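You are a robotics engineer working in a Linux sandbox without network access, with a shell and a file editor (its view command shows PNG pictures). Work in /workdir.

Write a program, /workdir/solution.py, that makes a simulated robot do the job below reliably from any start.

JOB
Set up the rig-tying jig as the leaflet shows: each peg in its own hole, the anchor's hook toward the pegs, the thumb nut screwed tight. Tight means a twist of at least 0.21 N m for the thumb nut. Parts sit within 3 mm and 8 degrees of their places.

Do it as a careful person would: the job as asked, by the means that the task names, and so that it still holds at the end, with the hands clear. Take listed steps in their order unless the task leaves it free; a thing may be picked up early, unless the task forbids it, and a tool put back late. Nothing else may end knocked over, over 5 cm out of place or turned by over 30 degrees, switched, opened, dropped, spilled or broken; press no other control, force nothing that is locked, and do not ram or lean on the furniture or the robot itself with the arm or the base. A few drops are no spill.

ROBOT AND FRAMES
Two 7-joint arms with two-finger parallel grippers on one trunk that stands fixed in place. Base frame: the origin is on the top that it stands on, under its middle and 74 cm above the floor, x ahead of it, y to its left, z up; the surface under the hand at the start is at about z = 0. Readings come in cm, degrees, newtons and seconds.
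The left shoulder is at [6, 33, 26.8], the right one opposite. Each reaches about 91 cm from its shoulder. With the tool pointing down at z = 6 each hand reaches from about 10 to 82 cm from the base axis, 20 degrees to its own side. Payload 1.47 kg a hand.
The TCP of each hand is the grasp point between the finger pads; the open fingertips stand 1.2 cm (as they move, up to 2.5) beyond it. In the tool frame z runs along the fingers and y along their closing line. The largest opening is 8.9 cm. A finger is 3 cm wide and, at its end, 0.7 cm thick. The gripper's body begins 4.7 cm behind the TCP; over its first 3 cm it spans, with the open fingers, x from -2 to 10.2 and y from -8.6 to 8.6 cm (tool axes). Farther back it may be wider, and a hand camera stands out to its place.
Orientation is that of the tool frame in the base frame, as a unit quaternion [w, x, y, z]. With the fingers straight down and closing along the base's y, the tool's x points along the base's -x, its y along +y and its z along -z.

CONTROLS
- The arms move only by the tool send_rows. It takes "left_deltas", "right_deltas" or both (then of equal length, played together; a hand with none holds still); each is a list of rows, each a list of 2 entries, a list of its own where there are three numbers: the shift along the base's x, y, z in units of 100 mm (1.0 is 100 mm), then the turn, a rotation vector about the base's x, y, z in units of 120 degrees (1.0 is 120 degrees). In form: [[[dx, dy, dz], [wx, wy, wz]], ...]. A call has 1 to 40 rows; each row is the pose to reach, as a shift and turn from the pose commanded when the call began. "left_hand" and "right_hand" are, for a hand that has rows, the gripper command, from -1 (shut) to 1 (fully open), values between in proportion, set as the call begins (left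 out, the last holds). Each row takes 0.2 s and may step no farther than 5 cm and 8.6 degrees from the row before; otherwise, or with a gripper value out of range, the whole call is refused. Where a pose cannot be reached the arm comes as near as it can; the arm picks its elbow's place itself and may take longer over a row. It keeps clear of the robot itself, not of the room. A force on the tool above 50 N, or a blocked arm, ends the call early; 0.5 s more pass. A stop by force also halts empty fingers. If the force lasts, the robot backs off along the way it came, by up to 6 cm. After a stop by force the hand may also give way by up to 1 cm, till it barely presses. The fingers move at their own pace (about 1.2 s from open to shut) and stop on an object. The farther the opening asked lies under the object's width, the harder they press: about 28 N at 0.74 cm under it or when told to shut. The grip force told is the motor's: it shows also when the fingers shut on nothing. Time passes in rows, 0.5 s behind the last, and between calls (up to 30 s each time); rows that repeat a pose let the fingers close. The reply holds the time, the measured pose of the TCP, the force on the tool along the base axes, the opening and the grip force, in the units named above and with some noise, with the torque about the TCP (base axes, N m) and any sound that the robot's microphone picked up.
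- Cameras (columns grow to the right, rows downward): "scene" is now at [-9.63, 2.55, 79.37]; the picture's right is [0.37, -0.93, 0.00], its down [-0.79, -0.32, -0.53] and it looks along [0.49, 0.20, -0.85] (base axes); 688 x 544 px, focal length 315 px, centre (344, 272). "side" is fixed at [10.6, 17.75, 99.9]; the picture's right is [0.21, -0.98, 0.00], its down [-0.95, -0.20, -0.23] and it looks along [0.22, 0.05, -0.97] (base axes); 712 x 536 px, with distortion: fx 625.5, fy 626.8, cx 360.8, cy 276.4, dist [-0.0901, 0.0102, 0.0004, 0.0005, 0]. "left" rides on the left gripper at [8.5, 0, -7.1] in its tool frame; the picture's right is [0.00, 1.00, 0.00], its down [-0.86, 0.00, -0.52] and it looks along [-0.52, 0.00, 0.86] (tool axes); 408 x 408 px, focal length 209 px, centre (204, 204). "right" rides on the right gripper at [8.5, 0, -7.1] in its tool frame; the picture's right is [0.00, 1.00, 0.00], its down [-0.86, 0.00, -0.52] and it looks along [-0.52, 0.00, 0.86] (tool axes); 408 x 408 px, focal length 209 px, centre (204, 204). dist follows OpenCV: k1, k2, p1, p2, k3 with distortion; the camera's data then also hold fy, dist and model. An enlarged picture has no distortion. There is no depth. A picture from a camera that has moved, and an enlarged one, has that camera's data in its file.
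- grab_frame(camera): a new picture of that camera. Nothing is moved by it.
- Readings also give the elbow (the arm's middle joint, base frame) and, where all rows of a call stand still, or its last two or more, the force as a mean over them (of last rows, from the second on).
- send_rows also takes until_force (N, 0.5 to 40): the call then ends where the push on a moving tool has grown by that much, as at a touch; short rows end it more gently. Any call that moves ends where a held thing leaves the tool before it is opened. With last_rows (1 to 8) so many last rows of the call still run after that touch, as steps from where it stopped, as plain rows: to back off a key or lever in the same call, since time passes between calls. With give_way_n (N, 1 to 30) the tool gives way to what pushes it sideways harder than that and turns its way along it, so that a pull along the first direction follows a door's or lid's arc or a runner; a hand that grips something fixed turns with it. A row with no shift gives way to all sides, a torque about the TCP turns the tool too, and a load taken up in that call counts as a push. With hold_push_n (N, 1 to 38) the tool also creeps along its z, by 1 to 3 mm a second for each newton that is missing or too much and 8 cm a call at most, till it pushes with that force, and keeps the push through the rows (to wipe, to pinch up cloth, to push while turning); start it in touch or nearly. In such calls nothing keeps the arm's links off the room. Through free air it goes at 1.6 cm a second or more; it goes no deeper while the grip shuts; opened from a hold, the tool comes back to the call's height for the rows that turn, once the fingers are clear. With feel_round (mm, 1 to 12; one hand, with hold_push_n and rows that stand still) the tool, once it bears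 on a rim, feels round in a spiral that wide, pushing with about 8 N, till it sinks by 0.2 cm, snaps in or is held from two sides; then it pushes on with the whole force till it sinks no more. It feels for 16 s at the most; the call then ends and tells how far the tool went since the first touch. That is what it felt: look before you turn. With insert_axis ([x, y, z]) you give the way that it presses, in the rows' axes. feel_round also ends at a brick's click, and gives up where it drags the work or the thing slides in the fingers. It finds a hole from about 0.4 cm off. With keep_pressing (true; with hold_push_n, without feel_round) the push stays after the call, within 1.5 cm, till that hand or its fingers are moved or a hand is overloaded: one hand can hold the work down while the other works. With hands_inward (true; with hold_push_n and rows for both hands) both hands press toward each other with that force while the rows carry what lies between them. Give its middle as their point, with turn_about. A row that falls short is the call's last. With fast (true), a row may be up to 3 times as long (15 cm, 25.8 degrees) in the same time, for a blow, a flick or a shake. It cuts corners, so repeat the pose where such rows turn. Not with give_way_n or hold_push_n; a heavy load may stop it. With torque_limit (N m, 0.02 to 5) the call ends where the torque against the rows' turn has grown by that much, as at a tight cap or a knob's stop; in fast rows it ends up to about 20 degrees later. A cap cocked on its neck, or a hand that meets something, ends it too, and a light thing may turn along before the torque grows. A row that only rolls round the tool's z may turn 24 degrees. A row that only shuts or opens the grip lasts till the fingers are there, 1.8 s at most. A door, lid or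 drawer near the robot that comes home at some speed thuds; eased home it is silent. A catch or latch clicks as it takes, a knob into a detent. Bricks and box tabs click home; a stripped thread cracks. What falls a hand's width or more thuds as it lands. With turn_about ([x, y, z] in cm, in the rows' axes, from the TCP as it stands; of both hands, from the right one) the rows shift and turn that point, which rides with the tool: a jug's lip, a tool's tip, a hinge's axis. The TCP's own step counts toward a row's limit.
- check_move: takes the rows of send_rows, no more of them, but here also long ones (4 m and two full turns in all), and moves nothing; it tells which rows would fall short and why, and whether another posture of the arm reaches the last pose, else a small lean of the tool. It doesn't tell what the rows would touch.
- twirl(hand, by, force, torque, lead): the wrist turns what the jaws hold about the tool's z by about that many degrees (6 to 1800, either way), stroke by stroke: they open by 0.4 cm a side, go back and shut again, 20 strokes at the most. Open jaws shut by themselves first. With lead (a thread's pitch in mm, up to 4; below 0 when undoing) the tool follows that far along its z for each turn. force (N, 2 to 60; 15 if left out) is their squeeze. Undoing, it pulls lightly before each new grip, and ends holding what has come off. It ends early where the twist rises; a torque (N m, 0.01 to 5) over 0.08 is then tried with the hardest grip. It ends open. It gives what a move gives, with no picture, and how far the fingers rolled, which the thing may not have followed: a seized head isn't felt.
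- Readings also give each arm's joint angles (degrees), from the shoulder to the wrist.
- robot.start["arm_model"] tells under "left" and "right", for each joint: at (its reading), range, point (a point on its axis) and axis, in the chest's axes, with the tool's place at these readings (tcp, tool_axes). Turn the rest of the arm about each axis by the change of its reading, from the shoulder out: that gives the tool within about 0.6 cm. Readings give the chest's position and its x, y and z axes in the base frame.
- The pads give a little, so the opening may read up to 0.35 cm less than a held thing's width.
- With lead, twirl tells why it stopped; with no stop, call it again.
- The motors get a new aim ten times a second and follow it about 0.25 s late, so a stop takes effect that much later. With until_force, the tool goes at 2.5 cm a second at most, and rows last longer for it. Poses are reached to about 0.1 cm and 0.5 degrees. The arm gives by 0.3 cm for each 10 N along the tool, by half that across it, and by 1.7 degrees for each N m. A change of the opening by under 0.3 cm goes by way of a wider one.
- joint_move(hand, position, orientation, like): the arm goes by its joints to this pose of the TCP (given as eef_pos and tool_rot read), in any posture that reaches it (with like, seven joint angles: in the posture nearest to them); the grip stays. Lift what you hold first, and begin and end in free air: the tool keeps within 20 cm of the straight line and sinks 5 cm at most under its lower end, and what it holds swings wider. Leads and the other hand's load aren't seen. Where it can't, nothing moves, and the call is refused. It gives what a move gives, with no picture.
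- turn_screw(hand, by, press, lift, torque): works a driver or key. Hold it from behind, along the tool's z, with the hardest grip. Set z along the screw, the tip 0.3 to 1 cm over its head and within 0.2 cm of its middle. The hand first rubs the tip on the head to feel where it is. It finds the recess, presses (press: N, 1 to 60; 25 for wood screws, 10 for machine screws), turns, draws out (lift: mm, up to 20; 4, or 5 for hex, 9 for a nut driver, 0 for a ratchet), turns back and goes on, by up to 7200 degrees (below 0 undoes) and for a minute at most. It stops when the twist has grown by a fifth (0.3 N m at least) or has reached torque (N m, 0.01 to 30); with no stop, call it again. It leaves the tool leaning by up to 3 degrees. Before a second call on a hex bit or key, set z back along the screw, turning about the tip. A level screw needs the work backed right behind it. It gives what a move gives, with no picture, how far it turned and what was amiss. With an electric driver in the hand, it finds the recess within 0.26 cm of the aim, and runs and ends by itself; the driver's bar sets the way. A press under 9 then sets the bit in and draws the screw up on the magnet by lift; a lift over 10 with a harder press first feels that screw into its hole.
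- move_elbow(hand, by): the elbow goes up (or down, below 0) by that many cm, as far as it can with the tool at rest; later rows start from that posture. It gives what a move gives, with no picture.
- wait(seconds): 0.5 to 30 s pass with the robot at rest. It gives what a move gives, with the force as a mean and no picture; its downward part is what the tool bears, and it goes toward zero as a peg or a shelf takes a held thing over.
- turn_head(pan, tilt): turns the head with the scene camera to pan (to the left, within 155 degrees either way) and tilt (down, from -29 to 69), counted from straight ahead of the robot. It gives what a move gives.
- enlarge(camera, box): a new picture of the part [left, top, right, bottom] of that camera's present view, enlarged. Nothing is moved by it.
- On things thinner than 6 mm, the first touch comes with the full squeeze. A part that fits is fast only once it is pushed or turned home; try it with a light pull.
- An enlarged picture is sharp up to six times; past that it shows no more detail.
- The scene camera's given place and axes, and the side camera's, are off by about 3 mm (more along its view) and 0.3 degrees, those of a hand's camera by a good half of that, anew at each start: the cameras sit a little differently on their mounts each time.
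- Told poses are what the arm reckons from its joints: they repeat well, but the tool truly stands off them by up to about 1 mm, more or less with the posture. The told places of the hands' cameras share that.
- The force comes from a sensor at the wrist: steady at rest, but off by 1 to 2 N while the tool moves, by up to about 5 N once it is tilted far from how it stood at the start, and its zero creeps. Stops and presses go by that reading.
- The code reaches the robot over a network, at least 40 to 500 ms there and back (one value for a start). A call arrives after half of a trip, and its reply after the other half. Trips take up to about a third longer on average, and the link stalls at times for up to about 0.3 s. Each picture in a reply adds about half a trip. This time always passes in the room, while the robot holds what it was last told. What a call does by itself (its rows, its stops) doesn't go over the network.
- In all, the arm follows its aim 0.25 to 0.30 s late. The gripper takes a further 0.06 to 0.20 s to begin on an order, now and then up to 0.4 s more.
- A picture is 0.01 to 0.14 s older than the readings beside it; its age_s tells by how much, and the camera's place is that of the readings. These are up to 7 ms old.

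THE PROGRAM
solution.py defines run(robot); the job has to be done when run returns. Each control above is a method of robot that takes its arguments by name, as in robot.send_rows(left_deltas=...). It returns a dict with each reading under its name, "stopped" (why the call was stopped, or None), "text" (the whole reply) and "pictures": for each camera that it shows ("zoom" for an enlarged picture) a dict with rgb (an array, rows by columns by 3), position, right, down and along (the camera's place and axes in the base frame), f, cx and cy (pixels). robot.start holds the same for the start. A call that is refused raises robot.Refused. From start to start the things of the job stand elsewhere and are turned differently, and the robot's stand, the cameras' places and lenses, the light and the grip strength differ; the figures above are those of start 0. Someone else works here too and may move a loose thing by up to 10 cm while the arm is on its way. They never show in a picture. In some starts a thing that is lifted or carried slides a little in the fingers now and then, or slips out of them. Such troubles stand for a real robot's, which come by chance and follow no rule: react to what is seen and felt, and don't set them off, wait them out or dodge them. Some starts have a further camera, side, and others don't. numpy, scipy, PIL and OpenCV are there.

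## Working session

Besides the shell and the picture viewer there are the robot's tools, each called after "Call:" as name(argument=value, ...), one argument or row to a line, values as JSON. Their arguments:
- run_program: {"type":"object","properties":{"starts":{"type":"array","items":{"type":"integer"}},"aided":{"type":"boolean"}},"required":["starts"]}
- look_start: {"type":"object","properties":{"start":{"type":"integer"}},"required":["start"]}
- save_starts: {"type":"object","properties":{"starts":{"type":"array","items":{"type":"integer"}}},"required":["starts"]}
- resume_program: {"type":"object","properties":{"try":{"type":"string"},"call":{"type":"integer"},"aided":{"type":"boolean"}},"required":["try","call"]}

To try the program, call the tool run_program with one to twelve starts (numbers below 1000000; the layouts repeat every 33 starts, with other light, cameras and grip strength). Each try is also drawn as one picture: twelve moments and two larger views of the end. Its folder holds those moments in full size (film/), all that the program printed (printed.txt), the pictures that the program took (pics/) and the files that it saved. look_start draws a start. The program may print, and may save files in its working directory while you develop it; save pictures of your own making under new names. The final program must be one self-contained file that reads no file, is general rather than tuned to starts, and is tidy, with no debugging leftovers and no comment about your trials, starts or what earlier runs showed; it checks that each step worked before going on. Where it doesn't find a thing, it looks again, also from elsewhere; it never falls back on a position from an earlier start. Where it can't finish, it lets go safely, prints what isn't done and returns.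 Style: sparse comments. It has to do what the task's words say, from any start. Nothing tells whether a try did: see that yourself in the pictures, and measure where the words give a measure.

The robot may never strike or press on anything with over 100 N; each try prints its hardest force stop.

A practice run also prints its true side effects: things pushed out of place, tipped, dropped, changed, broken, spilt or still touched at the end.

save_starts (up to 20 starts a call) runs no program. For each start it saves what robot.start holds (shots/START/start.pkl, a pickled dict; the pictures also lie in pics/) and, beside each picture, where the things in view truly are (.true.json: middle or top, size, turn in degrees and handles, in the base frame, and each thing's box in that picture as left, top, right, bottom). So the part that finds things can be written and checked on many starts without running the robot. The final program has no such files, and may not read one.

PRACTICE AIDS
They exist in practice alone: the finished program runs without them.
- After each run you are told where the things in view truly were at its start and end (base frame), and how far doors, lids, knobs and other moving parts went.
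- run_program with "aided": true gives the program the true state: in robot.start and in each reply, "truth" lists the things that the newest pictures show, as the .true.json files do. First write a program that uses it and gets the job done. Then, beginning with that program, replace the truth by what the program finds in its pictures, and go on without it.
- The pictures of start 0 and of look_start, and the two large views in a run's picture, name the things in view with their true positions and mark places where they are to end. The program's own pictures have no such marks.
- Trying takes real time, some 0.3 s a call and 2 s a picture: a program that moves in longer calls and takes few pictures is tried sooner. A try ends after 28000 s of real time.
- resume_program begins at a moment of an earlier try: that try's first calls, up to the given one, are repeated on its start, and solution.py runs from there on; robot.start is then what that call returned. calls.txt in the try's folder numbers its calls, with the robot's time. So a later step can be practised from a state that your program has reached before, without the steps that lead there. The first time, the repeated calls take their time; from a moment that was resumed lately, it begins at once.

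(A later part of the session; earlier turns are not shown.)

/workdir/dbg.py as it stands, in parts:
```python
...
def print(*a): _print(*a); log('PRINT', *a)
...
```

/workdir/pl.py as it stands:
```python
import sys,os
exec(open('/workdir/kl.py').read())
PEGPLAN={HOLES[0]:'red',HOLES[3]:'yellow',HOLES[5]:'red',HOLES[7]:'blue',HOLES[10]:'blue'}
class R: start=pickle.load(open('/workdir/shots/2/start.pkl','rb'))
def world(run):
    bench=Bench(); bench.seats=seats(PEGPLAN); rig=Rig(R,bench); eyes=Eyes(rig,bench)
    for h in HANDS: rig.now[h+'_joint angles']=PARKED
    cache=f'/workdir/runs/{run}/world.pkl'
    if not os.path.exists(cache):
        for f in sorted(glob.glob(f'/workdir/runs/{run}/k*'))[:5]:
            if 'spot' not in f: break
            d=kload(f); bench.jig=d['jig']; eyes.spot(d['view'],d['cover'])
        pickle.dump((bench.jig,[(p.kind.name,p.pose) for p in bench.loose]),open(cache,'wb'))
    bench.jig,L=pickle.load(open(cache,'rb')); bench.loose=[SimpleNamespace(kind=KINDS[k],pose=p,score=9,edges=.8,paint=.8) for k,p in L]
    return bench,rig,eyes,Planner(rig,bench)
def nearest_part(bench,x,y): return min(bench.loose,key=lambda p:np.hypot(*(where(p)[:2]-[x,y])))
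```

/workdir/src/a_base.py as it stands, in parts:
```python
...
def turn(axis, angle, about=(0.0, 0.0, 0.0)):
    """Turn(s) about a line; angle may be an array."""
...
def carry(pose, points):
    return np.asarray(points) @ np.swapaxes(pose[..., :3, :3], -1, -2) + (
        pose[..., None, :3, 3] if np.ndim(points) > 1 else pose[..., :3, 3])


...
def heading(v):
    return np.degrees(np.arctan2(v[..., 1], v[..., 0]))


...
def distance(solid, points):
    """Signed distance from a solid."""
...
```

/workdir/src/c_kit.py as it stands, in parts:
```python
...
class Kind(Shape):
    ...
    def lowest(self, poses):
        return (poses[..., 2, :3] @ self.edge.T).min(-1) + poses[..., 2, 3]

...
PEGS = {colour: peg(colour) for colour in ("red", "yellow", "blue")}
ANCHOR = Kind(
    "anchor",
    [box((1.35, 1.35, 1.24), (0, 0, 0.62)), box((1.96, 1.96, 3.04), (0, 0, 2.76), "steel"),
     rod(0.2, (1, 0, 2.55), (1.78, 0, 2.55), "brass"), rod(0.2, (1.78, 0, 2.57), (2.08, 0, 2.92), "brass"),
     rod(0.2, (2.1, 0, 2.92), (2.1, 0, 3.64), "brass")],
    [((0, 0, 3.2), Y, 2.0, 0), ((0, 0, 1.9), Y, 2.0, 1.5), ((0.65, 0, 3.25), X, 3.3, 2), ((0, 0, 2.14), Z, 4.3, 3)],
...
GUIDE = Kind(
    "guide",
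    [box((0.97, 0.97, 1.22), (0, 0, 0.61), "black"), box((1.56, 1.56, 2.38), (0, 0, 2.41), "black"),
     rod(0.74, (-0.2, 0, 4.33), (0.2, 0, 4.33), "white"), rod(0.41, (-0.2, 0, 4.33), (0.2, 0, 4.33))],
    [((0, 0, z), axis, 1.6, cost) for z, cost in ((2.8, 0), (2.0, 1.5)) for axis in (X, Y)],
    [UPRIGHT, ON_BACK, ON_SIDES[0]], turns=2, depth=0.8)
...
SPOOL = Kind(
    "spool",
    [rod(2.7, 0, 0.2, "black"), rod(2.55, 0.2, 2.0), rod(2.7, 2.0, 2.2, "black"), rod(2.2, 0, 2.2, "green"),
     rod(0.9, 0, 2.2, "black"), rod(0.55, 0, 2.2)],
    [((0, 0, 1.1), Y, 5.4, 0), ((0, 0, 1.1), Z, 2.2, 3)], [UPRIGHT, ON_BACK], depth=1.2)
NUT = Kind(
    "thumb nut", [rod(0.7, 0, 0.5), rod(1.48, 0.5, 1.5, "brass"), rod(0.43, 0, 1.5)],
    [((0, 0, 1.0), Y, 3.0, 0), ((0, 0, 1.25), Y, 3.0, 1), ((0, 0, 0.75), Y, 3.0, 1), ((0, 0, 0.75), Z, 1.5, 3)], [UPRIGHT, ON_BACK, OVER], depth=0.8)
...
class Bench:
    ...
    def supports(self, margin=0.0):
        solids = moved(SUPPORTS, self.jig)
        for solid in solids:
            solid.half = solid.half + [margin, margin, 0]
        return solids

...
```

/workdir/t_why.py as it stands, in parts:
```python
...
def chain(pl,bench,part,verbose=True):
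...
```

```bash
cd /workdir && cat > t_syn.py <<'EOF'
import sys
seed=int(sys.argv[1]); N=int(sys.argv[2]); __name__='x'
exec(open('/workdir/t_why.py').read())
rng=np.random.default_rng(seed)
n=0
while n<N:
    bench,rig,eyes,pl=world(['012_start9','012_start2'][n%2]); bench.loose=[]
    kind=[PEGS['red'],PEGS['red'],ANCHOR,GUIDE,NUT,SPOOL][rng.integers(6)]; ri=rng.integers(len(kind.rests))
    pose=turn(Z,rng.uniform(0,360))@kind.rests[ri]
    p=np.array([rng.uniform(15,19),rng.uniform(22,44),0]); pose[:3,3]=p-pose[:3,:3]@kind.middle; pose[2,3]-=kind.lowest(pose)
    if np.hypot(*(p[:2]-[6,33]))<11 or distance(bench.supports()[1],carry(pose,kind.edge)).min()<0: continue
    part=SimpleNamespace(kind=kind,pose=pose); bench.loose=[part]; n+=1
    print(n%2,kind.name,ri,p[:2],'%.0f'%heading(pose[:3,2]),chain(pl,bench,part),flush=True)
EOF
(python t_syn.py 1 25 > v/syn1.txt 2>&1 &) ; (python t_syn.py 2 25 > v/syn2.txt 2>&1 &) ; grep -v "jig_here\|^.\{11\}    [a-z ]* at \[" runs/012_start5/log.txt | sed 's/ \+/ /g' | cut -c1-175 | sed -n '/FILL anchor 0/,/FILL guide/p'
```

```text
 35 67 FILL anchor 0
 43 67 spot 11.3s #1 eye [-9.32 0.1 78.94] missing []
 43 67 plan 0.6s anchor left cost 8.1 tilt 45 -> 45 w 2.0 tcp [26.91 42.66 2.88]
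 46 89 refresh anchor at [27.35 40.34 1.63] tilt 90 yaw 126 ERR [-0.05 -0.16 -0.07] (tilt 90 yaw -122.0) sc 11.1 e 0.69 p 0.80 #2
 51 100 closed anchor moved [-0.06 -0.06 0.03] [ 0.1 -0.3 -0.6] at [27.22 40.25 1.66] tilt 90 yaw 49 ERR [ 0.02 -0.15 -0.04] (tilt 90 yaw 20.0) sc 7.1 e 0.73 p 0.61 #3
 52 103 TROUBLE in send_rows a part slipped out of the fingers
 52 103 PRINT Trying again: a part slipped out of the fingers.
 53 105 FILL anchor 1
 56 110 check anchor home False lift 0.44 at [29.49 18.76 4.6 ] tilt 0 yaw -180 ERR [ -3.81 -24.34 3.4 ] (tilt 89 yaw -48.0) sc -2.6 e 0.16 p 0.33 #4
 66 116 spot 10.9s #5 eye [-9.32 0.1 78.94] missing []
 66 116 plan 0.7s anchor left cost 14.9 tilt 30 -> 60 w 3.3 tcp [34.74 44.37 3.08]
 69 138 refresh anchor at [33.26 43.04 0.98] tilt 90 yaw -48 ERR [-0.04 -0.06 -0.22] (tilt 89 yaw -48.0) sc 14.2 e 0.64 p 0.75 #6
 74 149 closed anchor moved [-0.03 -0.04 -0.02] [-0.3 -0.1 0.3] at [33.32 43.03 0.98] tilt 90 yaw -48 ERR [ 0.02 -0.07 -0.22] (tilt 89 yaw -49.0) sc 12.6 e 0.64 p 0.69 #7
 76 152 in_hand anchor moved [-0.28 -0. 0.49] [-0.1 0. 0.1] at [33.36 43.01 11.42] tilt 90 yaw -48 ERR [-0.04 -0.09 -0.88] (tilt 89 yaw -49.0) sc 15.2 e 0.71 p 0.72 #8
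 76 152 taken, opening 3.29 force 24.2
 76 152 PRINT Trying again: the anchor can't be put there as it is held.
 80 159 in_hand anchor moved [ 0.19 0.04 -0.35] [-0. -0. 0.] at [ 34.26 -22.26 12.31] tilt 90 yaw 30 ERR [ 0.06 -0.06 -0.49] (tilt 89 yaw 29.0) sc 11.9 e 0.63 p 0.65 #9
 82 161 in_hand anchor moved [-0.02 0.02 0.03] [-0.1 0. 0.1] at [ 34.31 -22.27 11.93] tilt 90 yaw 30 ERR [ 0.01 -0.07 -0.47] (tilt 89 yaw 30.0) sc 14.6 e 0.68 p 0.73 #10
 87 175 FILL anchor 2
 87 175 plan 0.1s anchor None
 87 175 plan 3.4s anchor stopover left cost 10.0 tilt 30 -> 60 w 3.3 tcp [ 33.46 -20.71 4.28]
 90 183 refresh anchor at [ 34.31 -22.27 2.18] tilt 90 yaw 30 ERR [ 0.01 -0.07 -0.02] (tilt 90 yaw 30.0) sc 14.6 e 0.69 p 0.84 #11
 95 194 closed anchor moved [-0.11 -0.02 0.06] [-0.6 -0.2 -0.4] at [ 34.35 -22.38 2.19] tilt 90 yaw 31 ERR [ 0.05 -0.18 -0.01] (tilt 90 yaw 31.0) sc 10.7 e 0.78 p 0.59 #12
 97 196 in_hand anchor moved [-0.01 -0.02 -0.02] [ 0. -0.2 -0. ] at [ 34.28 -22.31 11.98] tilt 90 yaw 31 ERR [ 0.08 -0.11 -0.02] (tilt 90 yaw 31.0) sc 10.9 e 0.80 p 0.56 #13
 97 196 taken, opening 3.29 force 25.0
 100 200 in_hand anchor moved [ 0.29 -0.09 -0.15] [-0. 0.3 -0. ] at [ 33.52 -22.03 12.22] tilt 0 yaw 120 ERR [ 0.02 -0.03 0.12] (tilt 0 yaw 120.0) sc 8.1 e 0.65 p 0.58 #14
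 102 202 in_hand anchor moved [-0.18 0.03 0.11] [-0.1 0.1 0.1] at [ 33.45 -21.94 11.7 ] tilt 0 yaw 120 ERR [ 0.05 -0.04 -0.1 ] (tilt 1 yaw 120.0) sc 11.2 e 0.80 p 0.55 #15
 105 213 send_rows {'until_force': 3} stopped: stopped in row 24 (left hand): the force on the tool changed pos [ 35.27 -20.84 4.9 ] F [-0.6 0.5 0.6] []
 107 216 FILL anchor 3
 107 216 plan 0.6s anchor left cost 1.2 tilt 0 -> 0 w 2.0 tcp [ 33.76 -22.55 5.74]
 111 223 refresh anchor at [ 33.39 -21.91 3.34] tilt 0 yaw 121 ERR [-0.01 -0.01 -0.06] (tilt 0 yaw 120.0) sc 10.3 e 0.71 p 0.83 #16
 116 233 closed anchor moved [0.06 0.02 0. ] [-0.8 -0.2 -0.7] at [ 33.4 -21.98 3.34] tilt 1 yaw 122 ERR [-0. 0.02 -0.06] (tilt 1 yaw 121.0) sc 9.1 e 0.72 p 0.73 #17
 118 235 in_hand anchor moved [-0. -0.01 0.06] [-0. -0.1 -0.1] at [ 33.33 -21.93 11.92] tilt 1 yaw 122 ERR [ 0.03 -0.03 -0.08] (tilt 1 yaw 121.0) sc 9.1 e 0.73 p 0.69 #18
 118 235 taken, opening 2.01 force 26.8
 120 239 in_hand anchor moved [-0. -0.04 0.04] [ 0. -0.1 -0.1] at [30.2 18.09 11.89] tilt 0 yaw -90 ERR [-0. -0.01 -0.01] (tilt 1 yaw -90.0) sc 5.4 e 0.55 p 0.61 #19
 123 243 in_hand anchor moved [-0. -0.02 -0.05] [ 0. -0.1 -0. ] at [30.23 18.11 6.1 ] tilt 0 yaw -90 ERR [ 0.03 0.01 -0. ] (tilt 1 yaw -90.0) sc 5.1 e 0.56 p 0.51 #20
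 126 250 send_rows {'until_force': 6} stopped: stopped in row 23 (left hand): the force on the tool changed pos [30.22 18.79 6.46] F [ 0. 0.5 -0.1] []
 126 250 inserted lift -0.08
 129 254 check anchor home False lift -0.10 at [30.14 18.1 4.02] tilt 0 yaw -91 ERR [-0.06 -0. -0.08] (tilt 0 yaw -90.0) sc 5.4 e 0.78 p 0.23 #21
 129 254 FILL anchor 4
 132 258 check anchor home False lift -0.12 at [30.17 18.08 4. ] tilt 0 yaw -90 ERR [-0.03 -0.02 -0.1 ] (tilt 0 yaw -90.0) sc 5.9 e 0.81 p 0.28 #22
 142 264 spot 12.0s #23 eye [-9.32 0.1 78.94] missing []
 142 264 plan 0.6s anchor right cost 1.2 tilt 0 -> 0 w 2.0 tcp [29.52 18.39 7.74]
 146 288 refresh anchor at [30.59 18.16 5.34] tilt 180 yaw -78 ERR [0.39 0.06 1.24] (tilt 0 yaw -90.0) sc 2.4 e 0.43 p 0.20 #24
 147 288 spot 10.5s #25 eye [29.64 27.06 21.36] missing ['anchor']
 147 288 PRINT Trying again: the anchor is not where it was.
 147 288 FILL anchor 5
 150 304 check anchor home True lift -0.30 at [30.27 18.07 3.83] tilt 1 yaw -90 ERR [ 0.07 -0.03 -0.27] (tilt 0 yaw -90.0) sc 6.0 e 0.73 p 0.37 #26
 150 304 FILL guide 0
```

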